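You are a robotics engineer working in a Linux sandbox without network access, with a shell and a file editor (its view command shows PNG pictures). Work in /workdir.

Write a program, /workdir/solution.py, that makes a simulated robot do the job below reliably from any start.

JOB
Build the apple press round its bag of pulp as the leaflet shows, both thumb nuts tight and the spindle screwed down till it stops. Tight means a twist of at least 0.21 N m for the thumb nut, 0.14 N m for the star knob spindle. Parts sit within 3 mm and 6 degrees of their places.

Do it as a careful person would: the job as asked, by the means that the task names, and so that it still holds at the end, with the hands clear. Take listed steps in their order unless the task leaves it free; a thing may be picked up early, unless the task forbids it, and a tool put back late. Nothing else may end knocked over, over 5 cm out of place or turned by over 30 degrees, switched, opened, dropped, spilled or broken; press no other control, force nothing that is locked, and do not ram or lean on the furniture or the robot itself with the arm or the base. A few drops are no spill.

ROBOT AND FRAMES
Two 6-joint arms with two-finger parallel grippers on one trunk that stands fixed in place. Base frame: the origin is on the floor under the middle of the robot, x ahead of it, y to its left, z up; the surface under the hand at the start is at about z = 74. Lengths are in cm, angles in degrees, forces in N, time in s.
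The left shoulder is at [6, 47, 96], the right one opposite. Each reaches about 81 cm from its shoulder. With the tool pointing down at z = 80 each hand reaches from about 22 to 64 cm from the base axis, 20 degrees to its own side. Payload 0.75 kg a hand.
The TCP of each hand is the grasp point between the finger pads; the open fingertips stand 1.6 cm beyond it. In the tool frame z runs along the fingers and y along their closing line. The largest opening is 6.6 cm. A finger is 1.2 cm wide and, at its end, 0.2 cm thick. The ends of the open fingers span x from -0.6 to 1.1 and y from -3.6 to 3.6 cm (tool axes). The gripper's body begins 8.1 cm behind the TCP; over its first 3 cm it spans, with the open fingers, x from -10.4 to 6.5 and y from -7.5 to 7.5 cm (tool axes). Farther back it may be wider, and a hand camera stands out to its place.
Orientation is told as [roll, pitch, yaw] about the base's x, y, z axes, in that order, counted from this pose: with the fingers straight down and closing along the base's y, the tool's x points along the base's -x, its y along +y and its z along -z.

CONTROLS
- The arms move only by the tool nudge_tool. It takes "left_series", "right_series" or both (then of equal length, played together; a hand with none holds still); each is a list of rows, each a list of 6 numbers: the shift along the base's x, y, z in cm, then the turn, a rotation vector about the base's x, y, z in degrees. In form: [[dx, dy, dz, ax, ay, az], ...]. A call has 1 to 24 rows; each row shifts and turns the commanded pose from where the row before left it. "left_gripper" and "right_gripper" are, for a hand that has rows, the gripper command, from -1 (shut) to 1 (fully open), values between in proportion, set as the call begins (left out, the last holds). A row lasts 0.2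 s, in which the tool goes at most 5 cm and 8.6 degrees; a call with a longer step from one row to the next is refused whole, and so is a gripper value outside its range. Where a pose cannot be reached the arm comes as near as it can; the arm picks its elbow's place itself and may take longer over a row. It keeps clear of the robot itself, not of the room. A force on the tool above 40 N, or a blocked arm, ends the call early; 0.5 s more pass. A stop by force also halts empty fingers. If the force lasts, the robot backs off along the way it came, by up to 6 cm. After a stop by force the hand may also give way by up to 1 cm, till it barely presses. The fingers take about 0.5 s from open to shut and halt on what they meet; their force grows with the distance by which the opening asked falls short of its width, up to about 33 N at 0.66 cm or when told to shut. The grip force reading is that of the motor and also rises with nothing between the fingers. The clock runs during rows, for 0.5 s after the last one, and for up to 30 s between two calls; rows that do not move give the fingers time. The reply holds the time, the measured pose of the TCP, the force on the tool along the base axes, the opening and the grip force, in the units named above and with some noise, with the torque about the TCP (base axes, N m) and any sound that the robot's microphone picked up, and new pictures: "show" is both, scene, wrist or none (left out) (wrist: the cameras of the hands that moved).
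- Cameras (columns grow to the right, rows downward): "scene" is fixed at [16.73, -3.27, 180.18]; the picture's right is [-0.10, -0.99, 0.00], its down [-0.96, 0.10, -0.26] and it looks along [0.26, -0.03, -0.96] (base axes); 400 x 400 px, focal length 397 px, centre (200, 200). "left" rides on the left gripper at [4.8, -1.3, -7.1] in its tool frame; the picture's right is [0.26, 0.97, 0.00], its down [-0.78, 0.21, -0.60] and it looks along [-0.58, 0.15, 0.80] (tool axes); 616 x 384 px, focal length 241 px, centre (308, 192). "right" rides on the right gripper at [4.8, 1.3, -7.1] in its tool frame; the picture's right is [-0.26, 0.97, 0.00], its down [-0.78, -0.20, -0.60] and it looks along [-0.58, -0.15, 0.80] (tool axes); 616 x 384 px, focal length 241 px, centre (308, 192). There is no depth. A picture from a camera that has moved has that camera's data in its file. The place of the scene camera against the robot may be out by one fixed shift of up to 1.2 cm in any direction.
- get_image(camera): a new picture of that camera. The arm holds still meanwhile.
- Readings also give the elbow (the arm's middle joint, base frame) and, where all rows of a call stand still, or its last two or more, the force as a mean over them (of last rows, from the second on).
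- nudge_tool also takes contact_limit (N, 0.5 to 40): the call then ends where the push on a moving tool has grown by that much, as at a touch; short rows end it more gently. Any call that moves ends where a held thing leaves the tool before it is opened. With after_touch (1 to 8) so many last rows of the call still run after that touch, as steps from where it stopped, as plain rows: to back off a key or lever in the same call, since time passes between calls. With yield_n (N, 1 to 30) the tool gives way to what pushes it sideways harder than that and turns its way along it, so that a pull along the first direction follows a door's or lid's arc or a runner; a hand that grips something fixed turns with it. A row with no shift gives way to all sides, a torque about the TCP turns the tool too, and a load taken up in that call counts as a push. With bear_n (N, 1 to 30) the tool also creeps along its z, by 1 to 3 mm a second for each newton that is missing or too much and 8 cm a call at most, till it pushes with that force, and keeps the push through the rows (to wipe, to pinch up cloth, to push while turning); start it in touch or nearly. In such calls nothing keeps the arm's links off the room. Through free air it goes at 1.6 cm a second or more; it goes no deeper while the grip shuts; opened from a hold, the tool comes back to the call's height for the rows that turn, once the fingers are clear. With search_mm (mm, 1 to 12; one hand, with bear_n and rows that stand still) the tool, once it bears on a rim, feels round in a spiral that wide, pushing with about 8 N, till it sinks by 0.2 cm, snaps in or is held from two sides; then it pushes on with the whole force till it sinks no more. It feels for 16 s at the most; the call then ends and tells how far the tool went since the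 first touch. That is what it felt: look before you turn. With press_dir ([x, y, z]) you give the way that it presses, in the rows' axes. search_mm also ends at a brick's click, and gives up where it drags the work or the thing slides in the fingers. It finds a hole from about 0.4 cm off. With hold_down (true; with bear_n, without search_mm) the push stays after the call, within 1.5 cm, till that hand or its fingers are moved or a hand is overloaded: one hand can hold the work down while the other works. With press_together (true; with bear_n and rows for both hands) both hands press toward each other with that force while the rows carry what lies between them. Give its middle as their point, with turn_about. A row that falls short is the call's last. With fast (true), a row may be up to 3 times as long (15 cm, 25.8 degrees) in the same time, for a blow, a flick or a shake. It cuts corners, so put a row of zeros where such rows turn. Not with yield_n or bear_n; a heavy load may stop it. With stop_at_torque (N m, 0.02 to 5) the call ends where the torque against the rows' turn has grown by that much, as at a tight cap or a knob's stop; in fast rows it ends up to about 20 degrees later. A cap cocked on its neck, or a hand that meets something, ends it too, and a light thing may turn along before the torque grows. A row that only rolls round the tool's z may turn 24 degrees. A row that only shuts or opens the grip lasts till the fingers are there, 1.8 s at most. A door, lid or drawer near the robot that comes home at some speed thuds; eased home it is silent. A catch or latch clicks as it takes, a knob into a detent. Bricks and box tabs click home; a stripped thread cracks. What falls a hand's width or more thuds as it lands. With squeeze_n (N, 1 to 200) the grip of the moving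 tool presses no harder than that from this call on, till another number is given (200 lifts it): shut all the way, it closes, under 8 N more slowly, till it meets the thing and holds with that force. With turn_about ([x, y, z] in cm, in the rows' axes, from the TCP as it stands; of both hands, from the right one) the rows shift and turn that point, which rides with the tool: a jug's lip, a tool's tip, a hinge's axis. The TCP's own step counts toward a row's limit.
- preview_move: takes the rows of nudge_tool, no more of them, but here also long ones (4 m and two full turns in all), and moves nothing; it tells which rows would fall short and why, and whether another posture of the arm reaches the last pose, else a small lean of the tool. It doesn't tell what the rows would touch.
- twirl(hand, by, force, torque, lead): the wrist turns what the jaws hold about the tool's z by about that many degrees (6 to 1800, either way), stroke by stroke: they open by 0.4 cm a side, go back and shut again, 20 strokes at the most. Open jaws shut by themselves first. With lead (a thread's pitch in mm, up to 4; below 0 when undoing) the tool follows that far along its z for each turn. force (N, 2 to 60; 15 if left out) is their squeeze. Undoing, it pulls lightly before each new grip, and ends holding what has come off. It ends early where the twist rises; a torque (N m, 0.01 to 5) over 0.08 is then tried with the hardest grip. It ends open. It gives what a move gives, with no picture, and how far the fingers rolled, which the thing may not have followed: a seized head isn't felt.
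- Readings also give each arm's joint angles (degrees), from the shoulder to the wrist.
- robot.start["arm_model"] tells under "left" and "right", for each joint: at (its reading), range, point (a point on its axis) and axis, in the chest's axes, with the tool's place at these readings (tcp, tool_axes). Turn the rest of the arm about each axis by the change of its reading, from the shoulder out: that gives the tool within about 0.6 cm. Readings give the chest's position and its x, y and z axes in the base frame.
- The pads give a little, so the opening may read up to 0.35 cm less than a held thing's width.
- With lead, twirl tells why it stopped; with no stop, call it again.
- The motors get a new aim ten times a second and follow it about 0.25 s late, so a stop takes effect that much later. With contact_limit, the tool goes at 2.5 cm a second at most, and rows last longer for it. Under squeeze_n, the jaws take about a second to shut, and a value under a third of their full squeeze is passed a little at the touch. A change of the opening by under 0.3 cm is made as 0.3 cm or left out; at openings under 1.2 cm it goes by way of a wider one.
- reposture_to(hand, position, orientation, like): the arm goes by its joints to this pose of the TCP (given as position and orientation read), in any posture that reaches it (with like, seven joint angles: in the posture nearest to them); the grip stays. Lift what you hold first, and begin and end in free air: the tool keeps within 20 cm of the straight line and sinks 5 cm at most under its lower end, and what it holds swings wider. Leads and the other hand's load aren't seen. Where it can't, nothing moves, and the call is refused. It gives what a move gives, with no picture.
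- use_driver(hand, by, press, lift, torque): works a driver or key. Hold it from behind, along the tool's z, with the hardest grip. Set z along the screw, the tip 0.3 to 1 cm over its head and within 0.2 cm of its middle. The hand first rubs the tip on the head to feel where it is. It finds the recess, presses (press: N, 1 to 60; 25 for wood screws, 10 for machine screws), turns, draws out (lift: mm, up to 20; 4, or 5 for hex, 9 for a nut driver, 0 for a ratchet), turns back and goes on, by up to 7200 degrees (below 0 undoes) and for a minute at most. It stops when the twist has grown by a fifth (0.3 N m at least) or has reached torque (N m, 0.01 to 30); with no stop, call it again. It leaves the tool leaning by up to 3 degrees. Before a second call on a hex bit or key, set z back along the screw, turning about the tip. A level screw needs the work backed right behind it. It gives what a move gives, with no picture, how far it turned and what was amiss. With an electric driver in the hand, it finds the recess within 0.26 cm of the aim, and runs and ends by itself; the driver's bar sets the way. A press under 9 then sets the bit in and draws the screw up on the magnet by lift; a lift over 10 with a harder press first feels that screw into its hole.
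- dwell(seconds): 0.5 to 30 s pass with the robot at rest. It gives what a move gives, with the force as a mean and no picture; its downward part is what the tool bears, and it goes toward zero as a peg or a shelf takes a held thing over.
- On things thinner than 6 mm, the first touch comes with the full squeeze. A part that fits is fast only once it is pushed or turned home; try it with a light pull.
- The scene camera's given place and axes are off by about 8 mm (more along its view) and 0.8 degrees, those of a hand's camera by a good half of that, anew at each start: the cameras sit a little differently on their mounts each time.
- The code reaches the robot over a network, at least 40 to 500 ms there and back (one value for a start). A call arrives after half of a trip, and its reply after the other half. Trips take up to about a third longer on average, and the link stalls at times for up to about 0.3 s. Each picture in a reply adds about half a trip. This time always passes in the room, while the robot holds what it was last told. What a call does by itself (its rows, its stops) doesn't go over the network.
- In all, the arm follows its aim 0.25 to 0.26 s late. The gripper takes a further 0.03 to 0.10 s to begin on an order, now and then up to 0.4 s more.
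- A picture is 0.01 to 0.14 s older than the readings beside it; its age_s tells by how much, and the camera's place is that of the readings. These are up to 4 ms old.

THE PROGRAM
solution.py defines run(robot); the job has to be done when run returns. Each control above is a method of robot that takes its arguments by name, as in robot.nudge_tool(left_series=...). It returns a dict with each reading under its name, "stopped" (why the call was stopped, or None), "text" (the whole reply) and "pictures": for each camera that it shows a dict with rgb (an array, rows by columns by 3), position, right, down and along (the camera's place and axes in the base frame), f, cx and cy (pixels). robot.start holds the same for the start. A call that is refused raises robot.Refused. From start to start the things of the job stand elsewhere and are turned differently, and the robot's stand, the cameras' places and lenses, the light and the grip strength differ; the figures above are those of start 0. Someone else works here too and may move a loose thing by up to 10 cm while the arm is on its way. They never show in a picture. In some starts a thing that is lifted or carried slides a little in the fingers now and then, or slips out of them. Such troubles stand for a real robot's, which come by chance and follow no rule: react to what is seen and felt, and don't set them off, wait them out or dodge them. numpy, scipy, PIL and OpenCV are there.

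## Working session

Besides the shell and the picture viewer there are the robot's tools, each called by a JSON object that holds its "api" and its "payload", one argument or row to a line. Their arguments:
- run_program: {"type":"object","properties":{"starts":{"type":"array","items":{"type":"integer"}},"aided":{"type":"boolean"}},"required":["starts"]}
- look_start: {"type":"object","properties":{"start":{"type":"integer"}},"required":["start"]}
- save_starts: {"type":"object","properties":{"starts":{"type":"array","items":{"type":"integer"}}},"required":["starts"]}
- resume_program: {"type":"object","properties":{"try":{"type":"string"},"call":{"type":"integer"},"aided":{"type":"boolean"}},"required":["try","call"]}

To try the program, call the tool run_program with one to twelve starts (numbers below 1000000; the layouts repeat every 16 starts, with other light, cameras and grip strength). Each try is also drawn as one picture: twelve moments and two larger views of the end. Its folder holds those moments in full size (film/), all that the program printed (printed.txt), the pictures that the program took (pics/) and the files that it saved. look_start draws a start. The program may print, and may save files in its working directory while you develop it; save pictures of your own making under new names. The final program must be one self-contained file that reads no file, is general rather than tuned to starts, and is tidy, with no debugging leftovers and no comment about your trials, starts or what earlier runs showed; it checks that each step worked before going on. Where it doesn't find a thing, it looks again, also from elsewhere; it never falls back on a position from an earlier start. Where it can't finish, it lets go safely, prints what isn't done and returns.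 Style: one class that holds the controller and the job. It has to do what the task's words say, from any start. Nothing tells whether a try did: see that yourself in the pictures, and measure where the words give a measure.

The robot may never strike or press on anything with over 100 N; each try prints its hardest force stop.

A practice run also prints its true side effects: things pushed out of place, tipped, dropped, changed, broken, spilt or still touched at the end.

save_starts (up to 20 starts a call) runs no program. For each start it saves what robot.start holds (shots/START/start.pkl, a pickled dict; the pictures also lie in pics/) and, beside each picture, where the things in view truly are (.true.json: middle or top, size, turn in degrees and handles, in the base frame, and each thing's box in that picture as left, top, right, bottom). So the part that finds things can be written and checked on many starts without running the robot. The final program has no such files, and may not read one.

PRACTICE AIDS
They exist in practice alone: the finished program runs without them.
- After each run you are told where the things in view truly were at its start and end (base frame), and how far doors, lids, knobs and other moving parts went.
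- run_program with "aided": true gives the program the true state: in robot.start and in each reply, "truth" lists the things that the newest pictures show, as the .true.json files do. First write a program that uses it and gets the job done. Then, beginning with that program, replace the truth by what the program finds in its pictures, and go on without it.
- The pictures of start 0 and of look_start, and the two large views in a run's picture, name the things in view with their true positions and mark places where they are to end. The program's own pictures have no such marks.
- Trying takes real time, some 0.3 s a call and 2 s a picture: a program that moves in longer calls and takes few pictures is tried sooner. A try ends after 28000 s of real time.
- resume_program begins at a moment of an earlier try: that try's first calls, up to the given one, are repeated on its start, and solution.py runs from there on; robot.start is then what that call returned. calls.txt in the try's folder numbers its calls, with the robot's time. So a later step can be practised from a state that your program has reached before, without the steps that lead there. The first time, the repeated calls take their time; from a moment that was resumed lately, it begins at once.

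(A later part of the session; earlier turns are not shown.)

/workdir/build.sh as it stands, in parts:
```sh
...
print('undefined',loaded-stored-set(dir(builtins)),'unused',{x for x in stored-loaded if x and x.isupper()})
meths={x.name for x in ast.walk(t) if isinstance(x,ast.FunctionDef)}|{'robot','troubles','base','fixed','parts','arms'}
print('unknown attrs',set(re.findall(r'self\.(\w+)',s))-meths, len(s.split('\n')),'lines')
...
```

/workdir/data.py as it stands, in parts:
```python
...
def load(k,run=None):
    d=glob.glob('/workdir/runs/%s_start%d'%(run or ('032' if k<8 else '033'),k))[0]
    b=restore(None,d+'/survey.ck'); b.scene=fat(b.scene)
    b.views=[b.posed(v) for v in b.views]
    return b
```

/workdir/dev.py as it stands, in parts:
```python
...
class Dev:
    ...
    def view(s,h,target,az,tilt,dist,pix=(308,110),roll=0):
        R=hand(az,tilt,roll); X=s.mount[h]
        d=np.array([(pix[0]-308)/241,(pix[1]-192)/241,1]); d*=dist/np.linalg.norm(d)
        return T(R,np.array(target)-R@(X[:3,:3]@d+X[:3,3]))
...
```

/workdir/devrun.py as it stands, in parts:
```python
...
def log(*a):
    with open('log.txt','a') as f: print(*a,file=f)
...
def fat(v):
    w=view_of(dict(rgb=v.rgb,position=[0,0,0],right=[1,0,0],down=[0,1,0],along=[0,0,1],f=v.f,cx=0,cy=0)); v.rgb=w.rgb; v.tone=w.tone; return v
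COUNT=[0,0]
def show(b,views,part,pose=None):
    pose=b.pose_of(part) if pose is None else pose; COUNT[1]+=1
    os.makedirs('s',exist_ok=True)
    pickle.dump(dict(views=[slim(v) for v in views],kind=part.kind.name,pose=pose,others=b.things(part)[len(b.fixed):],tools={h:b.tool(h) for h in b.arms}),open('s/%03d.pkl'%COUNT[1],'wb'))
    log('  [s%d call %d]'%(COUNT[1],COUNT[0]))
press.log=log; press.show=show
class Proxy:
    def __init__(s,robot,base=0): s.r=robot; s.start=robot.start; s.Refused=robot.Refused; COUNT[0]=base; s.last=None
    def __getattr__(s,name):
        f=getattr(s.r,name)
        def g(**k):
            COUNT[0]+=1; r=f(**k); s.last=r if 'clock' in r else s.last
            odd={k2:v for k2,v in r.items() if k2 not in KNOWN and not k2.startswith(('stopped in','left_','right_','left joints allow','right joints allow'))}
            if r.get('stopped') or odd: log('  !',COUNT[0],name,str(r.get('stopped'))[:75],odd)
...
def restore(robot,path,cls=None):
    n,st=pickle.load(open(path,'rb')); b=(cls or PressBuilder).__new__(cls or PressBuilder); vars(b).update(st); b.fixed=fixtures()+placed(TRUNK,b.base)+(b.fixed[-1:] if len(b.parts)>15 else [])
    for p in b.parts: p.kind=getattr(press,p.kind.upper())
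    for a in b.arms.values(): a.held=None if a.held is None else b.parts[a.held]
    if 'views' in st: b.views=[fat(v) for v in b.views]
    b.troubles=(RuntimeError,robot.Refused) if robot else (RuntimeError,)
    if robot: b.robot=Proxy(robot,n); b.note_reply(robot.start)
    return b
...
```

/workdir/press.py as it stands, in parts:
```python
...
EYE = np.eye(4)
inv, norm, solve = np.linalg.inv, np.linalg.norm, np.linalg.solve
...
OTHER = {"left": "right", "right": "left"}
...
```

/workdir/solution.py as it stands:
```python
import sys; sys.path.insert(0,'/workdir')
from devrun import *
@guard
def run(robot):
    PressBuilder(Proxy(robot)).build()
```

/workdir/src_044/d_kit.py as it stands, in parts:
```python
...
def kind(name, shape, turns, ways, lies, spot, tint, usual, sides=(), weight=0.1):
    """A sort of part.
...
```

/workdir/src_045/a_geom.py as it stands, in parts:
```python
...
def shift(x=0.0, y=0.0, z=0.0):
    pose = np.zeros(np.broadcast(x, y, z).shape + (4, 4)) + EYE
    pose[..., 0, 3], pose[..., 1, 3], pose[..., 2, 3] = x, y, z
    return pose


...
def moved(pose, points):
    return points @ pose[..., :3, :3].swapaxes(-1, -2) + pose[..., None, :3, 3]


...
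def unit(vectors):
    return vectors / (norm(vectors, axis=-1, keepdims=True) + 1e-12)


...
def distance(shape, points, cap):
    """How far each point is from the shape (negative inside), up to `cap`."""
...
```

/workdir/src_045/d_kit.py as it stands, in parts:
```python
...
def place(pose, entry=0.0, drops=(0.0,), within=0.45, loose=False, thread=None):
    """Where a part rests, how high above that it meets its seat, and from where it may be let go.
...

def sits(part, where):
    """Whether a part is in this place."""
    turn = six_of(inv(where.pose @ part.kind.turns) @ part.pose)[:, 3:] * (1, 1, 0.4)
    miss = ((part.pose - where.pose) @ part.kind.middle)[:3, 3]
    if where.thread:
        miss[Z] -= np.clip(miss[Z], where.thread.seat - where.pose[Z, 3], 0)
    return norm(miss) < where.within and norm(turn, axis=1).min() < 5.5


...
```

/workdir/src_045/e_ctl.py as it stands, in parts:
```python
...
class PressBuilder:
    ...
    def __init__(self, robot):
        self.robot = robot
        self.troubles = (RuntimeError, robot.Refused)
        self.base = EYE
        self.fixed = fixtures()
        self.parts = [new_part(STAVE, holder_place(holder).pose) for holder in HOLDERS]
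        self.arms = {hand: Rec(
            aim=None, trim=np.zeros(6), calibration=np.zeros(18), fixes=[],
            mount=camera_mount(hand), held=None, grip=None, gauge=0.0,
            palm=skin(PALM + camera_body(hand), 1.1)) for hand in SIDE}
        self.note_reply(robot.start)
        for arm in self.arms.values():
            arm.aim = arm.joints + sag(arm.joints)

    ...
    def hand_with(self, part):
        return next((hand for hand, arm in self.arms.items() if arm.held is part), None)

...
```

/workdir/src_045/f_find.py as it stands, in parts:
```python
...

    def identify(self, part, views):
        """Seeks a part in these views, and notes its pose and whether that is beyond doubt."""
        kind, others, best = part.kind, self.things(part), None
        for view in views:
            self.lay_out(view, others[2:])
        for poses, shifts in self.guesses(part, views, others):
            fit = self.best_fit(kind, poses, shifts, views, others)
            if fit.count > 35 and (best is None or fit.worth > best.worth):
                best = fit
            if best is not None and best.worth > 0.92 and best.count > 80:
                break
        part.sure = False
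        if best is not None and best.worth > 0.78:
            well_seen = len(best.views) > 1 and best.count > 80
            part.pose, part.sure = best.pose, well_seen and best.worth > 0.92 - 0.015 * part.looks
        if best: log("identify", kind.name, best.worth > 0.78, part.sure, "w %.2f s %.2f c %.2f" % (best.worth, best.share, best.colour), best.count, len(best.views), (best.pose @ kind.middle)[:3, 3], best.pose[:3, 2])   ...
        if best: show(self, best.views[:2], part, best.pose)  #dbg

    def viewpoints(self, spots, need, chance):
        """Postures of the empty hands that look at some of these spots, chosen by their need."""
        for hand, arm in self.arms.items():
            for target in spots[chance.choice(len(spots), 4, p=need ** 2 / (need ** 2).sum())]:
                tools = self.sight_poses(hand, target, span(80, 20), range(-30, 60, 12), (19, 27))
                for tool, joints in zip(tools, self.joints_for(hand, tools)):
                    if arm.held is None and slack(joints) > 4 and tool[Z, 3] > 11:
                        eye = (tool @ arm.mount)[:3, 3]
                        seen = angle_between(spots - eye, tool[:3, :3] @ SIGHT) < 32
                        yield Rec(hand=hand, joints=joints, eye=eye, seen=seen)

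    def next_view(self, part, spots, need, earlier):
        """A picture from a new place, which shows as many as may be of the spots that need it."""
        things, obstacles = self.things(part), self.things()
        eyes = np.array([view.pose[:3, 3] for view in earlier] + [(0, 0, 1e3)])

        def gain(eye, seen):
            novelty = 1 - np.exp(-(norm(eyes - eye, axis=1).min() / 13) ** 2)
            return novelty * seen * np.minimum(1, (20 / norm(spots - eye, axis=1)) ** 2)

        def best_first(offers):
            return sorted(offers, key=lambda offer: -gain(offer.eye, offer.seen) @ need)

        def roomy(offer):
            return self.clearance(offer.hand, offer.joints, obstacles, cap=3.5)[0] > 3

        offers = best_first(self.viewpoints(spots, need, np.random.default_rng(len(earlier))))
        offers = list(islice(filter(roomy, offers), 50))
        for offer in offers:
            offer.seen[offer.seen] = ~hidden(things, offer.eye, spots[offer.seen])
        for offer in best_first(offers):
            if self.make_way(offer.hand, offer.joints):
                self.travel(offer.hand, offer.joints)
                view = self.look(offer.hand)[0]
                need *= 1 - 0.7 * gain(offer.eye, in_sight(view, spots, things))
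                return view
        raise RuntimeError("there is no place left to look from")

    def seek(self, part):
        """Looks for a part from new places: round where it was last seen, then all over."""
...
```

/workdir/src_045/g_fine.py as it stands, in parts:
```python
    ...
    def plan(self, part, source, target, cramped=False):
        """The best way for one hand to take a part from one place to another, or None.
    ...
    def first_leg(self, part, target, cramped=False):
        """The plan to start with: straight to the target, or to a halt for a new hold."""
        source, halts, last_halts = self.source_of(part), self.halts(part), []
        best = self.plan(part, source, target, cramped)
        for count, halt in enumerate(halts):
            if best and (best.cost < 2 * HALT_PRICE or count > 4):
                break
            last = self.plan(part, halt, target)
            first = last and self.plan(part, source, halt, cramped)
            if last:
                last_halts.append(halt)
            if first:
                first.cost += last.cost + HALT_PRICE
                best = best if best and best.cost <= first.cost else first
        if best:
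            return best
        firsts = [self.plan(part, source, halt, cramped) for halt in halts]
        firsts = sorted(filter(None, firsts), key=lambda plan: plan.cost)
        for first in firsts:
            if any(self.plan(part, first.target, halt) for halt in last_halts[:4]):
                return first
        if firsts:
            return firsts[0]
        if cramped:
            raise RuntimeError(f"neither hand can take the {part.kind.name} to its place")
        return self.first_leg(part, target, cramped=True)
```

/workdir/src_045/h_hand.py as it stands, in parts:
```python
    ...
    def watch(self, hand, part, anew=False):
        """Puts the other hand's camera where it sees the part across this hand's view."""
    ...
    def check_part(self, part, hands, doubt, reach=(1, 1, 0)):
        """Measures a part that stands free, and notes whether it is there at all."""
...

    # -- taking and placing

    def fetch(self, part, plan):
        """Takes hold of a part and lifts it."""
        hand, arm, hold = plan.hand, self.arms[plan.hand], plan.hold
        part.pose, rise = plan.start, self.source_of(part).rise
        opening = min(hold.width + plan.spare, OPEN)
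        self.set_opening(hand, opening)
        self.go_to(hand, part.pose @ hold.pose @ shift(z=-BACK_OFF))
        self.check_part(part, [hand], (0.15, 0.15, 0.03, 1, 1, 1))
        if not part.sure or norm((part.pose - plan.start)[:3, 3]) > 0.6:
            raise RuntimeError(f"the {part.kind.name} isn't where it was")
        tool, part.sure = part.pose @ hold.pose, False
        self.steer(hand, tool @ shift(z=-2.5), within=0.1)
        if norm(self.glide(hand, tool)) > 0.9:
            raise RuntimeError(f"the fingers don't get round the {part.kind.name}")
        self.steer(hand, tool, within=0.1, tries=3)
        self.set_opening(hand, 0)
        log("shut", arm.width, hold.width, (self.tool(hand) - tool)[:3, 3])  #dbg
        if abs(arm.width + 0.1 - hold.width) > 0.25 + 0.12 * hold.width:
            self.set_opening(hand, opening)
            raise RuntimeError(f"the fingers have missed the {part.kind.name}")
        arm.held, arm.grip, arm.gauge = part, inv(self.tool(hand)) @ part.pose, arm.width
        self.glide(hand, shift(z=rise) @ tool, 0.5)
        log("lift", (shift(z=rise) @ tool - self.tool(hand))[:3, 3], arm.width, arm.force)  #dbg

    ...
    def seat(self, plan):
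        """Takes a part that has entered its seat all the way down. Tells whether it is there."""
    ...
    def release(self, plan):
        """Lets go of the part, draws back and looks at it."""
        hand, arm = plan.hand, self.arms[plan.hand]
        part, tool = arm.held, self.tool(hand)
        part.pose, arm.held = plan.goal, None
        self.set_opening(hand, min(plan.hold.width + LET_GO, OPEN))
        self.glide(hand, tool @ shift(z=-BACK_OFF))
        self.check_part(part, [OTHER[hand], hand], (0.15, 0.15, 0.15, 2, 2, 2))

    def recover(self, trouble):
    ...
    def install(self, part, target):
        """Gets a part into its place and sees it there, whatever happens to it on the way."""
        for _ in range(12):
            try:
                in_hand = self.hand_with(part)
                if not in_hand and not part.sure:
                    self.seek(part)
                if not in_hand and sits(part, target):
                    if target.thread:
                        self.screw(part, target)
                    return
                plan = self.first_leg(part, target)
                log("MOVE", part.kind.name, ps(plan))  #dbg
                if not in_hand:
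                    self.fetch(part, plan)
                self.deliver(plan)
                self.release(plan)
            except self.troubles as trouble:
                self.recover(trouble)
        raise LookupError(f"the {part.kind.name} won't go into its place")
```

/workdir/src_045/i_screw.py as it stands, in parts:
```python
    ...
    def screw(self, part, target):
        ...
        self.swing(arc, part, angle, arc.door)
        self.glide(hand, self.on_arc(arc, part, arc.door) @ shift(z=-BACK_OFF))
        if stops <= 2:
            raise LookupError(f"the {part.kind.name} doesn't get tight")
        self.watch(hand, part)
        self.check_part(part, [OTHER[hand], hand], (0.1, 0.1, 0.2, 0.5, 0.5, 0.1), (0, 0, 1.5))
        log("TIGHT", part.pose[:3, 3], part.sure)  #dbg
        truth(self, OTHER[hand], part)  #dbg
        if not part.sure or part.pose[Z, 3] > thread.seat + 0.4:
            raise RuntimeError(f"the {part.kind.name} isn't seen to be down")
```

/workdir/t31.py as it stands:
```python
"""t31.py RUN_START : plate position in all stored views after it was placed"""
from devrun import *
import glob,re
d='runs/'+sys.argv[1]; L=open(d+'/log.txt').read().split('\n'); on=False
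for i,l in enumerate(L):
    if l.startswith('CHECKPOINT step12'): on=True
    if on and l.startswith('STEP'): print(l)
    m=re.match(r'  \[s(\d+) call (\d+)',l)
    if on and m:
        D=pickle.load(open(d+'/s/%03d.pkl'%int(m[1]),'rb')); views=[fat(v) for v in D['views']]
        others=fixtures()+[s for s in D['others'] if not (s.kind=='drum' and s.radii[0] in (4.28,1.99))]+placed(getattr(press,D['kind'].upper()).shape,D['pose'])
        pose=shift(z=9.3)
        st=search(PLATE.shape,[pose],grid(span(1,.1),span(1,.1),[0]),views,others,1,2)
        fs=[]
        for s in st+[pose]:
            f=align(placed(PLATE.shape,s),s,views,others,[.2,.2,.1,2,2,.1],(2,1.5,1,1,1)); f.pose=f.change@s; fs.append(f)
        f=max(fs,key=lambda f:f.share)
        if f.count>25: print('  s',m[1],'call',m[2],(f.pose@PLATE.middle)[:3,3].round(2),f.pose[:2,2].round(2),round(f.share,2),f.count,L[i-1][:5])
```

```bash
cd /workdir && export OMP_NUM_THREADS=1 OPENBLAS_NUM_THREADS=1; for s in 48 49 52 56 57 58 60 62; do echo "== $s"; awk '/STEP 10/,/STEP 13/' runs/045_start$s/log.txt | grep -E "STEP|seat|part |TROUBLE|MOVE" | cut -c1-150; done
```

```text
== 48
STEP 10 hoop
MOVE hoop right w1.82 h2.15 t0 cost 1.2 drop 0.00 [-15.4 -21.9   0.9]->[ 0.   0.  10.6]
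part [-0.09  0.05 -0.03  0.3  -0.78 -0.01] 0.79 138
seat [-0.01 -0.02  0.69] (0, 0, 0) [-0.3  0.8  0.8]
seat [0.04 0.02 0.02] [0. 0. 0.] [0.9 2.  0.4]
part [ 0.02  0.02 -0.03  0.51 -0.06  0.  ] 0.74 347
STEP 11 bag
MOVE bag right w2.35 h8.18 t12 cost 0.9 drop 0.00 [ -6.8 -36.2   1. ]->[0.  0.  3.5]
part [-0.09 -0.02 -0.01 -0.06 -0.41  0.  ] 0.6 82
seat [ 0.14 -0.11  0.68] (0, 0, 0) [ 1.4  0.9 -0.3]
seat [-0.18 -0.45  0.06] [0. 0. 0.] [-0.1  0.4 -1.1]
seat [-0.01 -0.01  0.2 ] [0.13 0.21 0.  ] [-2.8 -2.6 -1.1]
part [ 0.25  0.24 -0.02  0.25 -0.82  0.02] 0.66 117
MOVE bag right w2.35 h8.18 t18 cost 0.7 drop 0.00 [0.2 0.2 3.5]->[0.  0.  3.5]
part [ 0.06  0.1  -0.01  0.61 -0.43  0.01] 0.62 69
seat [0.11 0.08 0.76] (0, 0, 0) [ 1.   0.1 -0.6]
seat [-0.11 -0.16  0.09] [0. 0. 0.] [0.9 1.2 0.3]
seat [0.11 0.08 0.25] [0.08 0.11 0.  ] [ 0.5  0.7 -0.8]
seat [0.01 0.04 0.08] [0.   0.06 0.  ] [1.  1.2 0.1]
part [ 0.06  0.09  0.   -0.08 -0.67  0.  ] 0.62 101
STEP 12 plate
MOVE plate right w4.00 h3.98 t12 cost 0.7 drop 0.00 [  2.7 -19.    0.9]->[0.  0.  9.3]
part [-0.17 -0.05  0.   -0.26  0.83 -0.  ] 0.76 114
seat [0.03 0.05 0.82] (0, 0, 0) [0.9 0.6 1.6]
seat [-0.04 -0.03  0.17] [0. 0. 0.] [-1.   0.   0.6]
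part [-0.   -0.04 -0.05 -0.37  0.46 -0.  ] 0.72 173
STEP 13 sleeve
== 49
STEP 10 hoop
MOVE hoop right w1.82 h1.97 t24 cost 3.1 drop 0.00 [ -9.3 -21.6   0.7]->[ 0.   0.  10.6]
part [-0.1   0.12  0.01  0.48  0.13 -0.  ] 0.72 56
seat [0.08 0.16 0.72] (0, 0, 0) [1.3 1.5 4.5]
seat [0.01 0.08 0.24] [0. 0. 0.] [-0.3 -1.1  2. ]
seat [ 0.03  0.   -0.08] [0. 0. 0.] [-4.5 -5.8  3. ]
part [ 0.1   0.02 -0.09  0.04 -0.18  0.  ] 0.8 239
STEP 11 bag
MOVE bag right w2.35 h8.12 t36 cost 3.2 drop 0.00 [-11.2 -36.    0.9]->[0.  0.  3.5]
part [-0.09  0.02 -0.    0.54  0.65  0.01] 0.64 72
seat [0.13 0.05 0.74] (0, 0, 0) [0.9 1.7 0.2]
seat [-0.18 -0.17  0.09] [0. 0. 0.] [-3.8 -5.2 -1.8]
seat [0.12 0.25 0.56] [0.13 0.12 0.  ] [-1.3 -1.5  1.6]
seat [0.01 0.15 0.35] [ 0.04 -0.06  0.  ] [-2.5 -4.3 -0.9]
seat [0.11 0.11 0.26] [ 0.04 -0.16  0.  ] [ 2.1  2.5 -0.4]
seat [0.74 0.37 0.5 ] (0, 0, 0) [1.8 1.2 1. ]
seat [ 0.59  0.13 -0.01] [0. 0. 0.] [-1.1 -2.2  0.8]
seat [-0.17  0.12  0.36] [-0.21 -0.09  0.  ] [3.9 1.4 0. ]
seat [-0.14  0.07 -0.04] [-0.09 -0.17  0.  ] [5.  9.1 5.1]
part [-0.03 -0.01 -0.03  0.07 -1.74  0.  ] 0.66 93
STEP 12 plate
MOVE plate right w4.00 h3.96 t30 cost 1.8 drop 0.00 [  2.7 -19.    0.9]->[0.  0.  9.3]
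part [-0.13 -0.08 -0.03 -0.44  0.78 -0.01] 0.72 106
seat [-0.03  0.    0.81] (0, 0, 0) [0.3 2.2 2.5]
seat [-0.22 -0.02 -0.1 ] [0. 0. 0.] [-4.  -2.8  2.4]
seat [-0.04 -0.04 -0.12] [0.15 0.01 0.  ] [3.1 4.7 1.2]
part [-0.01 -0.02 -0.07  0.89 -0.51 -0.  ] 0.76 143
STEP 13 sleeve
== 52
STEP 10 hoop
MOVE hoop right w1.82 h1.97 t24 cost 2.8 drop 0.00 [-14.3 -22.8   0.7]->[ 0.   0.  10.6]
part [ 0.11  0.   -0.01 -1.39 -0.6   0.02] 0.73 71
seat [0.06 0.06 0.83] (0, 0, 0) [-1.4 -1.   3.9]
seat [0.16 0.15 0.77] [0. 0. 0.] [-2.7 -3.   8.1]
seat [0.15 0.14 0.74] [-0.11 -0.11  0.  ] [ 7.2  4.2 12.7]
seat [-0.06  0.02  0.77] [-0.21 -0.21  0.  ] [ 6.4  4.4 14.8]
seat [-0.02  0.03  0.77] [-0.21 -0.21  0.  ] [ 5.4  4.  14.8]
seat [-0.05 -0.13  0.63] (0, 0, 0) [0.8 0.1 0.7]
seat [-0.04 -0.03  0.15] [0. 0. 0.] [1.2 1.5 0.9]
part [-0.06 -0.05 -0.06  0.07 -0.05  0.  ] 0.77 266
STEP 11 bag
MOVE bag right w2.35 h8.15 t30 cost 2.5 drop 0.00 [-11.1 -36.5   0.9]->[0.  0.  3.5]
part [ 0.01 -0.05  0.02 -0.5  -0.07  0.  ] 0.66 76
seat [-0.06 -0.1   0.65] (0, 0, 0) [ 1.2  0.8 -0.8]
seat [ 0.11 -0.21 -0.01] [0. 0. 0.] [2.3 0.8 1.7]
seat [ 0.22 -0.09 -0.  ] [-0.08  0.15  0.  ] [2.  0.7 1.4]
seat [-0.05  0.07  0.14] [-0.23  0.21  0.  ] [ 2.8  2.6 -1.1]
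part [-0.05  0.16 -0.03  0.   -0.64  0.  ] 0.64 93
STEP 12 plate
MOVE plate right w4.00 h3.96 t30 cost 1.7 drop 0.00 [  2.6 -19.    0.9]->[0.  0.  9.3]
part [-0.07 -0.06 -0.03  0.18 -0.03 -0.  ] 0.78 121
seat [0.05 0.01 0.79] (0, 0, 0) [1.8 1.  1. ]
seat [-0.18 -0.03 -0.09] [0. 0. 0.] [-5.2 -5.   3.3]
seat [-0.14 -0.05 -0.07] [0.13 0.02 0.  ] [-5.5 -5.5  0.3]
seat [0.08 0.04 0.2 ] [0.22 0.06 0.  ] [-1.2 -1.6  0.9]
part [ 0.02 -0.05 -0.08 -0.24 -0.04 -0.  ] 0.79 142
STEP 13 sleeve
== 56
STEP 10 hoop
MOVE hoop right w1.82 h2.15 t0 cost 1.3 drop 0.00 [ -9.4 -21.6   0.8]->[ 0.   0.  10.6]
part [-0.94 -0.01  0.   -0.25 -0.03  0.  ] 0.15 137
TROUBLE the hoop isn't where it was
MOVE hoop right w1.82 h2.15 t0 cost 1.4 drop 0.00 [ -9.2 -18.6   0.8]->[ 0.   0.  10.6]
part [-0.03  0.    0.05  0.18 -0.16  0.  ] 0.71 77
seat [0.07 0.08 0.52] (0, 0, 0) [ 0.  -0.7  0.6]
seat [-0.07  0.11  0.04] [0. 0. 0.] [-0.6  0.   0.2]
part [-0.08  0.11 -0.04  0.14 -0.11 -0.  ] 0.81 295
STEP 11 bag
MOVE bag right w2.35 h8.18 t12 cost 1.1 drop 0.00 [-13.6 -45.2   0.3]->[0.  0.  3.5]
part [-0.2  -0.05  0.    1.19 -0.04  0.01] 0.43 86
TROUBLE the bag isn't where it was
MOVE bag right w2.35 h8.18 t12 cost 1.2 drop 0.00 [-13.7 -45.    0. ]->[0.  0.  3.5]
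part [ 0.03  0.04  0.01 -0.08  0.04  0.  ] 0.57 89
seat [-0.03  0.02  0.68] (0, 0, 0) [ 0.4  0.9 -1.2]
seat [-0.01  0.06 -0.02] [0. 0. 0.] [-0.8 -0.5  2. ]
part [ 0.05  0.14 -0.04  0.18 -0.83  0.  ] 0.63 113
STEP 12 plate
MOVE plate right w4.00 h3.98 t12 cost 0.7 drop 0.00 [  2.6 -19.    0.9]->[0.  0.  9.3]
part [-0.15 -0.04  0.01  0.14  0.49  0.01] 0.77 129
seat [-0.11  0.03  0.55] (0, 0, 0) [0.8 0.1 0.6]
seat [ 0.04  0.06 -0.09] [0. 0. 0.] [3.6 3.2 2.5]
part [ 0.07  0.09 -0.05  0.26  0.07 -0.01] 0.78 173
STEP 13 sleeve
== 57
STEP 10 hoop
MOVE hoop right w1.82 h2.15 t0 cost 1.2 drop 0.00 [ -9.5 -21.5   0.8]->[ 0.   0.  10.6]
part [-0.02 -0.   -0.03  0.17 -0.54 -0.  ] 0.75 128
seat [-0.16  0.02  0.47] (0, 0, 0) [ 0.3  0.3 -0.3]
seat [-0.13 -0.09  0.03] [0. 0. 0.] [1.  0.6 2. ]
seat [-0.1  -0.04  0.01] [0.09 0.06 0.  ] [-0.1  0.5  0.1]
part [-0.1   0.01 -0.03  0.32  0.11 -0.  ] 0.77 350
STEP 11 bag
MOVE bag right w2.35 h8.15 t0 cost 0.6 drop 0.00 [ -9.4 -33.9   0.9]->[0.  0.  3.5]
part [ 0.04  0.09  0.    0.24  0.27 -0.01] 0.69 86
seat [-0.2  -0.18  0.37] (0, 0, 0) [ 1.1  0.1 -0.6]
seat [-0.13  0.03 -0.12] [0. 0. 0.] [0.3 0.1 0.9]
seat [-0.11  0.03 -0.01] [ 0.09 -0.02  0.  ] [ 1.   2.4 -1.4]
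part [-0.12 -0.02 -0.07 -0.15 -0.04 -0.  ] 0.71 133
STEP 12 plate
MOVE plate right w4.00 h3.95 t0 cost 0.5 drop 0.00 [  2.6 -19.    0.8]->[0.  0.  9.3]
part [-0.09  0.01  0.01  0.25  0.29 -0.01] 0.83 123
seat [-0.03  0.08  0.55] (0, 0, 0) [0.  0.8 1.2]
seat [-0.07 -0.04 -0.  ] [0. 0. 0.] [0.1 0.4 0.5]
part [-0.18 -0.1  -0.07 -0.33  0.63 -0.02] 0.75 180
STEP 13 sleeve
== 58
STEP 10 hoop
MOVE hoop right w1.82 h2.17 t24 cost 2.5 drop 0.00 [ -9.5 -21.5   0.8]->[ 0.   0.  10.6]
part [ 0.03  0.01  0.01  0.17 -0.63 -0.  ] 0.71 162
seat [0.04 0.16 0.95] (0, 0, 0) [3.9 4.2 4.8]
seat [-0.05  0.12 -0.04] [0. 0. 0.] [-2.2 -1.8  2.5]
part [-0.03  0.13 -0.04  0.17  0.   -0.  ] 0.76 369
STEP 11 bag
MOVE bag right w2.35 h8.15 t30 cost 2.5 drop 0.00 [ -8.3 -40.4   0.8]->[0.  0.  3.5]
part [-0.04 -0.03 -0.03 -0.41  0.34  0.06] 0.58 78
seat [-0.12  0.08  0.72] (0, 0, 0) [ 1.2  1.  -0.1]
seat [ 0.12  0.05 -0.  ] [0. 0. 0.] [3.9 4.2 0. ]
seat [-0.03  0.07  0.44] [-0.09 -0.03  0.  ] [ 0.  -0.7 -0.7]
seat [0.17 0.09 0.05] [-0.09 -0.03  0.  ] [ 1.7  1.1 -0.6]
part [ 0.02  0.05 -0.03 -0.58 -0.33 -0.  ] 0.61 91
STEP 12 plate
MOVE plate right w4.00 h3.96 t30 cost 1.8 drop 0.00 [  2.6 -19.    0.9]->[0.  0.  9.3]
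part [-0.11 -0.11 -0.01 -0.51  0.34  0.  ] 0.78 116
seat [-0.13  0.03  0.64] (0, 0, 0) [0.6 0.  0.3]
seat [-0.04 -0.01 -0.02] [0. 0. 0.] [0.7 0.7 0.9]
part [-0.   -0.06 -0.08 -0.11  0.23 -0.  ] 0.79 132
STEP 13 sleeve
== 60
STEP 10 hoop
MOVE hoop right w1.82 h2.18 t12 cost 1.7 drop 0.00 [ -9.4 -21.5   0.8]->[ 0.   0.  10.6]
part [-0.08 -0.01 -0.02  0.18 -0.61 -0.  ] 0.69 160
TROUBLE the right arm stopped short: stopped in row 9 (right hand): the held thing left the tool; the commanded pose is now the measured one
MOVE hoop right w1.82 h2.18 t12 cost 1.8 drop 0.00 [-10.6 -21.4   0.8]->[ 0.   0.  10.6]
part [ 0.    0.01  0.01  0.4  -0.32  0.  ] 0.64 166
seat [0.04 0.04 0.32] (0, 0, 0) [-3.  -2.2  0.3]
seat [-0.09  0.1  -0.02] [0. 0. 0.] [5.6 5.2 6.5]
seat [ 0.05 -0.21  0.07] [ 0.07 -0.07  0.  ] [0.4 0.3 0.5]
seat [-0.12  0.07 -0.01] [0.03 0.08 0.  ] [-0.7  0.1  0.5]
part [-0.13  0.07 -0.04  0.2   0.1   0.  ] 0.8 376
STEP 11 bag
MOVE bag right w2.35 h8.17 t24 cost 1.5 drop 0.00 [ -6.2 -43.2   0.2]->[0.  0.  3.5]
part [-0.17  0.02 -0.01 -0.86  0.65  0.02] 0.51 83
seat [-0.16 -0.12  0.42] (0, 0, 0) [ 0.1  0.3 -0.7]
seat [-0.06 -0.13  0.13] [0. 0. 0.] [ 1.  -0.1 -0.7]
seat [-0.05 -0.15 -0.03] [0.04 0.09 0.  ] [-3.8 -3.  -1.8]
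seat [ 0.06  0.07 -0.02] [0.07 0.2  0.  ] [-2.5 -4.6 -0.7]
part [ 0.1   0.03 -0.03 -0.46 -0.19  0.  ] 0.66 98
STEP 12 plate
MOVE plate right w4.00 h3.98 t24 cost 1.1 drop 0.00 [  2.6 -19.    0.8]->[0.  0.  9.3]
part [-0.08 -0.02  0.01  0.14 -0.16  0.  ] 0.83 127
seat [ 0.05 -0.02  0.68] (0, 0, 0) [0.2 0.6 1.3]
seat [-0.02  0.04 -0.07] [0. 0. 0.] [ 0.3 -0.6  3.6]
part [-0.03  0.08 -0.08 -0.1   0.55 -0.  ] 0.84 138
STEP 13 sleeve
== 62
STEP 10 hoop
MOVE hoop right w1.82 h2.03 t18 cost 2.8 drop 0.00 [-13.5 -24.    0.7]->[ 0.   0.  10.6]
part [-0.18  0.01 -0.01 -1.17 -0.11  0.01] 0.75 64
seat [-0.02 -0.    0.42] (0, 0, 0) [-0.5  0.   0.3]
seat [0.04 0.   0.1 ] [0. 0. 0.] [0.9 0.8 1.1]
part [ 0.02 -0.03 -0.01  0.23 -0.04 -0.  ] 0.79 269
STEP 11 bag
MOVE bag right w2.35 h8.15 t30 cost 2.3 drop 0.00 [  0.9 -46.7  -0. ]->[0.  0.  3.5]
part [-0.33  0.06 -0.01  0.31  0.04  0.  ] 0.62 78
seat [-0.07  0.14  1.02] (0, 0, 0) [2.3 0.5 0.1]
seat [-0.07 -0.12 -0.04] [0. 0. 0.] [2.2 0.7 0.6]
seat [-0.04  0.06  0.19] [0.05 0.09 0.  ] [ 1.9  1.3 -0.3]
part [-0.08  0.1  -0.05  0.05 -0.32  0.  ] 0.7 82
STEP 12 plate
MOVE plate right w4.00 h3.96 t30 cost 1.6 drop 0.00 [  2.7 -19.    0.8]->[0.  0.  9.3]
part [-0.18 -0.11 -0.02 -0.3   0.99 -0.  ] 0.79 107
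seat [-0.07  0.05  0.66] (0, 0, 0) [ 1.4 -0.2  2.1]
seat [-0.05  0.06  0.22] [0. 0. 0.] [1.3 0.6 2.4]
part [-0.08  0.03 -0.08 -0.12  0.48  0.  ] 0.74 137
STEP 13 sleeve
```

```bash
cd /workdir && export OMP_NUM_THREADS=1 OPENBLAS_NUM_THREADS=1; python t31.py 045_start57 | awk 'NR%2==1 || /STEP/' | cut -c1-110 | head -70; ls runs/045_start57/*.txt; cat runs/045_start57/printed.txt
```

```text
STEP 13 sleeve
  s 94 call 855 [-0.31  0.2  11.28] [-0.01  0.02] 0.81 29 part 
STEP 14 sleeve
  s 97 call 874 [-1.09  0.83 11.15] [-0.    0.02] 0.74 28 ident
STEP 15 beam
  s 111 call 988 [-0.18 -0.13 11.22] [-0.01 -0.  ] 0.72 78 grip 
  s 113 call 995 [-0.18 -0.13 11.22] [-0. -0.] 0.77 94 part 
STEP 16 nut
  s 115 call 1017 [-0.28  0.04 11.24] [-0.    0.01] 0.66 30 grip 
  s 117 call 1028 [-0.32  0.28 11.33] [-0.    0.01] 0.73 29 grip 
  s 120 call 1060 [-0.19 -0.   11.26] [ 0.01 -0.  ] 0.7 36 part 
  s 122 call 1101 [-0.15 -0.02 11.24] [0. 0.] 0.67 37 part 
  s 124 call 1146 [-0.16 -0.03 11.24] [ 0. -0.] 0.71 35 part 
  s 126 call 1188 [-0.26 -0.   11.23] [-0.01  0.  ] 0.78 34 part 
STEP 17 nut
  s 133 call 1305 [-0.21 -0.21 11.23] [-0.  0.] 0.7 31 grip 
  s 142 call 1443 [-0.27 -0.11 11.3 ] [-0.   -0.01] 0.68 36 part 
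STEP 18 spindle
  s 144 call 1468 [-0.25 -0.15 11.19] [-0.   -0.02] 0.75 81 grip 
  s 146 call 1477 [-0.13 -0.14 11.25] [-0.   -0.02] 0.74 76 part 
  s 148 call 1510 [-0.28 -0.23 11.23] [0.   0.01] 0.72 30 part 
  s 150 call 1556 [-0.26 -0.19 11.21] [-0.01  0.01] 0.77 34 part 
  s 152 call 1608 [-0.27 -0.13 11.22] [-0.  0.] 0.78 108 part 
runs/045_start57/calls.txt
runs/045_start57/log.txt
runs/045_start57/printed.txt
Trouble: the sleeve isn't where it was.
The press is built, the nuts are tight and the spindle is screwed down.
```

```bash
cd /workdir && ls shots | head -30; ls shots/0 shots/0/pics; python - <<'E'
import json,glob
for f in sorted(glob.glob('/workdir/shots/*/pics/*scene*.true.json'))[:3]:
    T=json.load(open(f)); T=T['things'] if isinstance(T,dict) else T
    print(f)
    for t in T[:30]:
        if 'stave' not in t['name']: print('  ',{k:v for k,v in t.items() if k!='box'})
E
cat t42.py
```

```text
0
1
10
11
12
13
14
15
2
3
4
5
6
7
8
9
shots/0:
pics
start.pkl

shots/0/pics:
000_left.json
000_left.png
000_left.true.json
000_right.json
000_right.png
000_right.true.json
000_scene.json
000_scene.png
000_scene.true.json
/workdir/shots/0/pics/000_scene.true.json
   {'name': 'steel hoop', 'centre': [32.5, -29.8, 75.8], 'size': [12.8, 12.8, 1.8], 'yaw': 12.0, 'tilt': 0, 'foot_top_z': [74.9, 76.6]}
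   {'name': 'apple pulp bag', 'centre': [41.0, -44.1, 78.9], 'size': [8.4, 8.4, 8.0], 'yaw': -95.0, 'tilt': 0, 'foot_top_z': [74.9, 82.9]}
   {'name': 'pressing plate', 'centre': [50.5, -27.0, 76.8], 'size': [8.3, 8.3, 3.8], 'yaw': -90.0, 'tilt': 0, 'foot_top_z': [74.9, 78.7]}
   {'name': 'cross beam', 'centre': [58.5, -34.0, 76.9], 'size': [22.6, 3.2, 1.6], 'yaw': -90.0, 'tilt': 0, 'foot_top_z': [76.1, 77.7]}
   {'name': 'black sleeve', 'centre': [31.5, 12.4, 76.7], 'size': [1.7, 1.7, 3.6], 'yaw': 36.0, 'tilt': 0, 'foot_top_z': [74.9, 78.5]}
   {'name': 'black sleeve', 'centre': [27.7, -2.3, 74.8], 'size': [1.7, 1.7, 3.6], 'yaw': -91.0, 'tilt': 90, 'foot_top_z': [73.7, 76.0]}
/workdir/shots/1/pics/000_scene.true.json
   {'name': 'steel hoop', 'centre': [38.5, -19.5, 75.8], 'size': [12.8, 12.8, 1.8], 'yaw': -90.0, 'tilt': 0, 'foot_top_z': [74.9, 76.6]}
   {'name': 'apple pulp bag', 'centre': [36.6, -33.9, 78.9], 'size': [8.4, 8.4, 8.0], 'yaw': -48.0, 'tilt': 0, 'foot_top_z': [74.9, 82.9]}
   {'name': 'pressing plate', 'centre': [50.5, -17.0, 76.8], 'size': [8.3, 8.3, 3.8], 'yaw': -90.0, 'tilt': 0, 'foot_top_z': [74.9, 78.7]}
   {'name': 'cross beam', 'centre': [58.5, -24.0, 76.9], 'size': [22.6, 3.2, 1.6], 'yaw': -90.0, 'tilt': 0, 'foot_top_z': [76.1, 77.7]}
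   {'name': 'black sleeve', 'centre': [34.3, 20.4, 76.7], 'size': [1.7, 1.7, 3.6], 'yaw': -57.0, 'tilt': 0, 'foot_top_z': [74.9, 78.5]}
   {'name': 'black sleeve', 'centre': [52.4, 18.6, 76.7], 'size': [1.7, 1.7, 3.6], 'yaw': 25.0, 'tilt': 0, 'foot_top_z': [74.9, 78.5]}
/workdir/shots/10/pics/000_scene.true.json
   {'name': 'steel hoop', 'centre': [43.5, -24.5, 75.8], 'size': [12.8, 12.8, 1.8], 'yaw': -90.0, 'tilt': 0, 'foot_top_z': [74.9, 76.6]}
   {'name': 'apple pulp bag', 'centre': [44.6, -44.0, 78.6], 'size': [8.4, 8.4, 8.0], 'yaw': 151.0, 'tilt': 11, 'foot_top_z': [73.6, 83.6]}
   {'name': 'pressing plate', 'centre': [55.5, -22.0, 76.8], 'size': [8.3, 8.3, 3.8], 'yaw': -90.0, 'tilt': 0, 'foot_top_z': [74.9, 78.7]}
   {'name': 'cross beam', 'centre': [63.5, -29.0, 76.9], 'size': [22.6, 3.2, 1.6], 'yaw': -90.0, 'tilt': 0, 'foot_top_z': [76.1, 77.7]}
   {'name': 'black sleeve', 'centre': [37.6, 16.4, 76.7], 'size': [1.7, 1.7, 3.6], 'yaw': 89.0, 'tilt': 0, 'foot_top_z': [74.9, 78.5]}
   {'name': 'black sleeve', 'centre': [32.9, 12.1, 74.8], 'size': [1.7, 1.7, 3.6], 'yaw': -86.0, 'tilt': 90, 'foot_top_z': [74.0, 75.7]}
"""base against board, in stored views over time"""
from devrun import *
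import glob,re
F=fixtures(); board=[s for s in F if (lambda c: abs(c[1])>13 or s is F[2])(moved(s.pose,s.edges[:,:3]).mean(0) if len(s.edges) else np.array([0,99,0]))]
base=[s for s in F if len(s.edges) and not any(s is o for o in board)]
for run in sys.argv[1:]:
    d='runs/'+run; L=open(d+'/log.txt').read().split('\n'); acc=[]; row=[]
    for l in L:
        if l.startswith('CHECKPOINT') and acc and l.split()[1] in('step2','step5','step9','step12','step15','step16','step17','step18'):
            W=sum(a[0] for a in acc); m=np.linalg.solve(W,sum(a[0]@a[1] for a in acc)); row.append('%s %+.2f %+.2f %+.1f|'%(l.split()[1][4:],m[0],m[1],m[5])); acc=[]
        m=re.match(r'  \[s(\d+) call (\d+)',l)
        if m:
            D=pickle.load(open(d+'/s/%03d.pkl'%int(m[1]),'rb')); ot=D['others']+placed(getattr(press,D['kind'].upper()).shape,D['pose'])
            for v in D['views']:
                v=fat(v); f1=align(board,EYE,[v],ot+base,[.3,.3,.02,.05,.05,.5],(2,1.5,1,1)); f2=align(base,EYE,[v],ot+board,[.3,.3,.02,.05,.05,.5],(2,1.5,1,1))
                if f1.count>40 and f2.count>40:
                    E=np.diag([1e-1]*6); W=inv(inv(f1.firmness+E)+inv(f2.firmness+E)+np.diag([.03**2]*3+[.1**2]*3)); acc.append((W+1e-6*np.eye(6),f2.six-f1.six))
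    print(run,*row)
```

```bash
cd /workdir && grep -E "identify sleeve|TROUBLE|GIVE|STEP 1[2-9]|MOVE sleeve" runs/045_start54/log.txt | cut -c1-170 | head -40; grep -h "^identify" runs/045_*/log.txt | wc -l
```

```text
identify sleeve True True w 1.00 s 0.80 c 0.70 356 5 [-7.41 22.62  2.68] [-0.   -0.01  1.  ]
identify sleeve True False w 0.87 s 0.75 c 0.43 178 4 [-16.46  41.49   0.65] [-0.    1.   -0.02]
STEP 12 plate
STEP 13 sleeve
identify sleeve True True w 0.97 s 0.75 c 0.75 99 2 [-16.33  40.73   0.16] [ 0.    1.   -0.05]
TROUBLE neither hand can take the sleeve to its place
TROUBLE neither hand can take the sleeve to its place
TROUBLE neither hand can take the sleeve to its place
TROUBLE neither hand can take the sleeve to its place
TROUBLE neither hand can take the sleeve to its place
TROUBLE neither hand can take the sleeve to its place
TROUBLE neither hand can take the sleeve to its place
TROUBLE neither hand can take the sleeve to its place
TROUBLE neither hand can take the sleeve to its place
TROUBLE neither hand can take the sleeve to its place
TROUBLE neither hand can take the sleeve to its place
TROUBLE neither hand can take the sleeve to its place
GIVE UP the sleeve won't go into its place
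113
```

```bash
cd /workdir && python - <<'E'
import re
def sub(path, old, new):
    s=open(path).read(); assert s.count(old)==1,(path,old,s.count(old)); open(path,'w').write(s.replace(old,new))
# 1: confirm before the grasp
sub('src/h_hand.py','''    # -- taking and placing

''','''    def confirm(self, hand, part):
        """Measures a part that a hand is about to take; if it seems shifted, with both cameras."""
        pose, doubt = part.pose, (0.15, 0.15, 0.03, 1, 1, 1)
        self.check_part(part, [hand], doubt)
        if norm((part.pose - pose)[:3, 3]) > 0.3:
            part.pose = pose
            self.watch(hand, part)
            self.check_part(part, [OTHER[hand], hand], doubt)
        if not part.sure or norm((part.pose - pose)[:3, 3]) > 0.6:
            raise RuntimeError(f"the {part.kind.name} isn't where it was")

    # -- taking and placing

''')
sub('src/h_hand.py','''        self.check_part(part, [hand], (0.15, 0.15, 0.03, 1, 1, 1))
        if not part.sure or norm((part.pose - plan.start)[:3, 3]) > 0.6:
            raise RuntimeError(f"the {part.kind.name} isn't where it was")
''','''        self.confirm(hand, part)
''')
# 2: rest on the ground
sub('src/f_find.py','''    def identify(self, part, views):''','''    def grounded(self, kind, fit):
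        """The fitted pose, drawn toward the cameras till the part doesn't stick in the table."""
        sunk = max(-distance(self.fixed[:2], moved(fit.pose, kind.skin), 1).min(), 0)
        ray = unit(sum(unit((view.pose - fit.pose)[:3, 3]) for view in fit.views))
        return shift(*ray * sunk / max(ray[Z], 0.3)) @ fit.pose

    def identify(self, part, views):''')
sub('src/f_find.py','''            part.pose, part.sure = best.pose, well_seen and best.worth > 0.92 - 0.015 * part.looks
''','''            part.pose = self.grounded(kind, best)
            part.sure = well_seen and best.worth > 0.92 - 0.015 * part.looks
''')
sub('src/f_find.py','''    def viewpoints(self, spots, need, chance):
        """Postures of the empty hands that look at some of these spots, chosen by their need."""
        for hand, arm in self.arms.items():
            for target in spots[chance.choice(len(spots), 4, p=need ** 2 / (need ** 2).sum())]:''','''    def viewpoints(self, spots, need):
        """Postures of the empty hands that look at some of these spots, chosen by their need."""
        for hand, arm in self.arms.items():
            for target in self.chance.choice(spots, 4, p=need ** 2 / (need ** 2).sum()):''')
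sub('src/f_find.py','''        offers = best_first(self.viewpoints(spots, need, np.random.default_rng(len(earlier))))
        offers = list(islice(filter(roomy, offers), 50))
''','''        offers = list(islice(filter(roomy, best_first(self.viewpoints(spots, need))), 50))
''')
sub('src/e_ctl.py','''        self.base = EYE
''','''        self.chance = np.random.default_rng(0)
        self.base = EYE
''')
sub('src/g_fine.py','''        if cramped:
            raise RuntimeError''','''        if cramped:
            part.sure = False
            raise RuntimeError''')
# 4: after tightening
sub('src/i_screw.py','''        if not part.sure or part.pose[Z, 3] > thread.seat + 0.4:
            raise RuntimeError(f"the {part.kind.name} isn't seen to be down")''','''        if not part.sure:
            self.seek(part)
        if not sits(part, target) or part.pose[Z, 3] > thread.seat + 0.4:
            raise RuntimeError(f"the {part.kind.name} isn't down")''')
# 3: loose parts
sub('src/h_hand.py','''        self.check_part(part, [OTHER[hand], hand], (0.15, 0.15, 0.15, 2, 2, 2))
''','''        tilt = 0.2 if plan.target.loose else 2
        self.check_part(part, [OTHER[hand], hand], (0.15, 0.15, 0.15, tilt, tilt, 2))
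''')
sub('build.sh',"{'robot','troubles',","{'robot','chance','troubles',")
sub('devrun.py',"    if 'views' in st: b.views=[fat(v) for v in b.views]\n","    if 'views' in st: b.views=[fat(v) for v in b.views]\n    if 'chance' not in st: b.chance=np.random.default_rng(0)\n")
E
grep -n "within" src/*.py | cut -c1-170
```

```text
src/a_geom.py:261:        def within(radius):
src/a_geom.py:267:        enter, leave = within(min(solid.radii) - shrink)
src/a_geom.py:272:        first, last = within(solid.bore + shrink)
src/d_kit.py:133:def place(pose, entry=0.0, drops=(0.0,), within=0.45, loose=False, thread=None):
src/d_kit.py:138:    return Rec(pose=pose, entry=entry, rise=entry + 1.0, drops=np.array(drops), within=within,
src/d_kit.py:156:    return norm(miss) < where.within and norm(turn, axis=1).min() < 5.5
src/g_fine.py:15:    def steer(self, hand, tool, point=TIP, within=0.08, tries=4):
src/g_fine.py:21:            if norm(miss * MISS_WEIGHTS) < within:
src/g_fine.py:23:            goal, active = arm.joints + change, shares >= min(0.3 * within, shares.max())
src/h_hand.py:96:        self.steer(hand, tool @ shift(z=-2.5), within=0.1)
src/h_hand.py:99:        self.steer(hand, tool, within=0.1, tries=3)
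src/h_hand.py:161:        highest, widest = plan.drop + 0.22, max(plan.target.within, 0.4)
src/i_screw.py:49:        self.steer(hand, tool, within=0.12)
src/i_screw.py:76:        self.steer(hand, door @ shift(z=-2.5), within=0.12)
src/j_job.py:78:        yield of(HOOP)[0], place(shift(z=10.6), 1.4, within=0.3, loose=True)
src/j_job.py:79:        yield of(BAG)[0], place(shift(z=SOCKET_FLOOR), 8.9, within=0.26, loose=True)
src/j_job.py:80:        yield of(PLATE)[0], place(shift(z=9.3), 3.1, within=0.26, loose=True)
src/j_job.py:83:        yield of(BEAM)[0], place(shift(z=15.28), ROD_TOP - 15.28, within=0.3)
```

```bash
cd /workdir && python - <<'E'
def sub(path, old, new):
    s=open(path).read(); assert s.count(old)==1,(path,old,s.count(old)); open(path,'w').write(s.replace(old,new))
sub('src/i_screw.py','if not sits(part, target) or part.pose[Z, 3] > thread.seat + 0.4:','if part.pose[Z, 3] > thread.seat + 0.4:')
sub('src/d_kit.py','''def sits(part, where):
    """Whether a part is in this place."""''','''def sits(part, where, picky=False):
    """Whether a part is in this place; if `picky`, also near the middle of a loose seat."""''')
sub('src/d_kit.py','''    return norm(miss) < where.within and norm(turn, axis=1).min() < 5.5''','''    if picky and where.loose and norm(miss[:2]) > 0.15:
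        return False
    return norm(miss) < where.within and norm(turn, axis=1).min() < 5.5''')
sub('src/h_hand.py','''        for _ in range(12):
            try:
                in_hand''','''        for attempt in range(14):
            try:
                in_hand''')
sub('src/h_hand.py','if not in_hand and sits(part, target):','if not in_hand and sits(part, target, picky=attempt < 4):')
sub('src/j_job.py','place(shift(z=10.6), 1.4, within=0.3, loose=True)','place(shift(z=10.58), 1.42, within=0.26, loose=True)')
sub('src/j_job.py','place(shift(z=9.3), 3.1, within=0.26, loose=True)','place(shift(z=9.25), 3.15, within=0.26, loose=True)')
sub('devrun.py',"""    log('  [s%d call %d]'%(COUNT[1],COUNT[0]))
""","""    log('  [s%d call %d]'%(COUNT[1],COUNT[0]))
    if TRUE and CENTRE:
        est=(pose@part.kind.middle)[:3,3]; c=[(np.array(t['centre'])-CENTRE[0],t) for T in TRUE[-len(views):] for t in T if part.kind.name in t['name']]
        if c:
            p,t=min(c,key=lambda c:norm(c[0]-est)); log('   TRUE',part.kind.name,'held' if b.hand_with(part) else 'free',len(views),p.round(2),'minus est',(p-est).round(2),t.get('tilt'))
TRUE=[]; CENTRE=[]
def things_in(r):
    T=r.get('truth',[]); return T['things'] if isinstance(T,dict) else T
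""")
sub('devrun.py',"""s.last=None
""","""s.last=None; CENTRE.extend([np.array([*t['centre'][:2],74])-(2.5,-19,0) for t in things_in(robot.start) if 'plate' in t['name']][:1])
""")
sub('devrun.py',"""            odd={""","""            if name=='get_image' and 'truth' in r: TRUE.append(things_in(r)); del TRUE[:-3]
            odd={""")
E
./build.sh; python - <<'E'
import pickle
d=pickle.load(open('/workdir/shots/0/start.pkl','rb')); print(list(d.keys())[-6:])
E
grep -l '"truth"\|TRUE' -r runs/*/log.txt | head -3
```

```text
undefined set() unused set()
unknown attrs set() 1990 lines
['right_joint angles', 'right_elbow', 'chest position', 'chest axes', 'pictures', 'arm_model']
```

```bash
cd /workdir && python - <<'E'
def sub(path, old, new):
    s=open(path).read(); assert s.count(old)==1,(path,old,s.count(old)); open(path,'w').write(s.replace(old,new))
sub('devrun.py',"TRUE.append(things_in(r)); del TRUE[:-3]\n","TRUE.append(things_in(r)); del TRUE[:-3]; CENTRE or CENTRE.extend([np.array([*t['centre'][:2],74])-(2.5,-19,0) for t in TRUE[-1] if 'plate' in t['name']][:1])\n")
E
cp final.py solution.py
```

```text
(no output)
```

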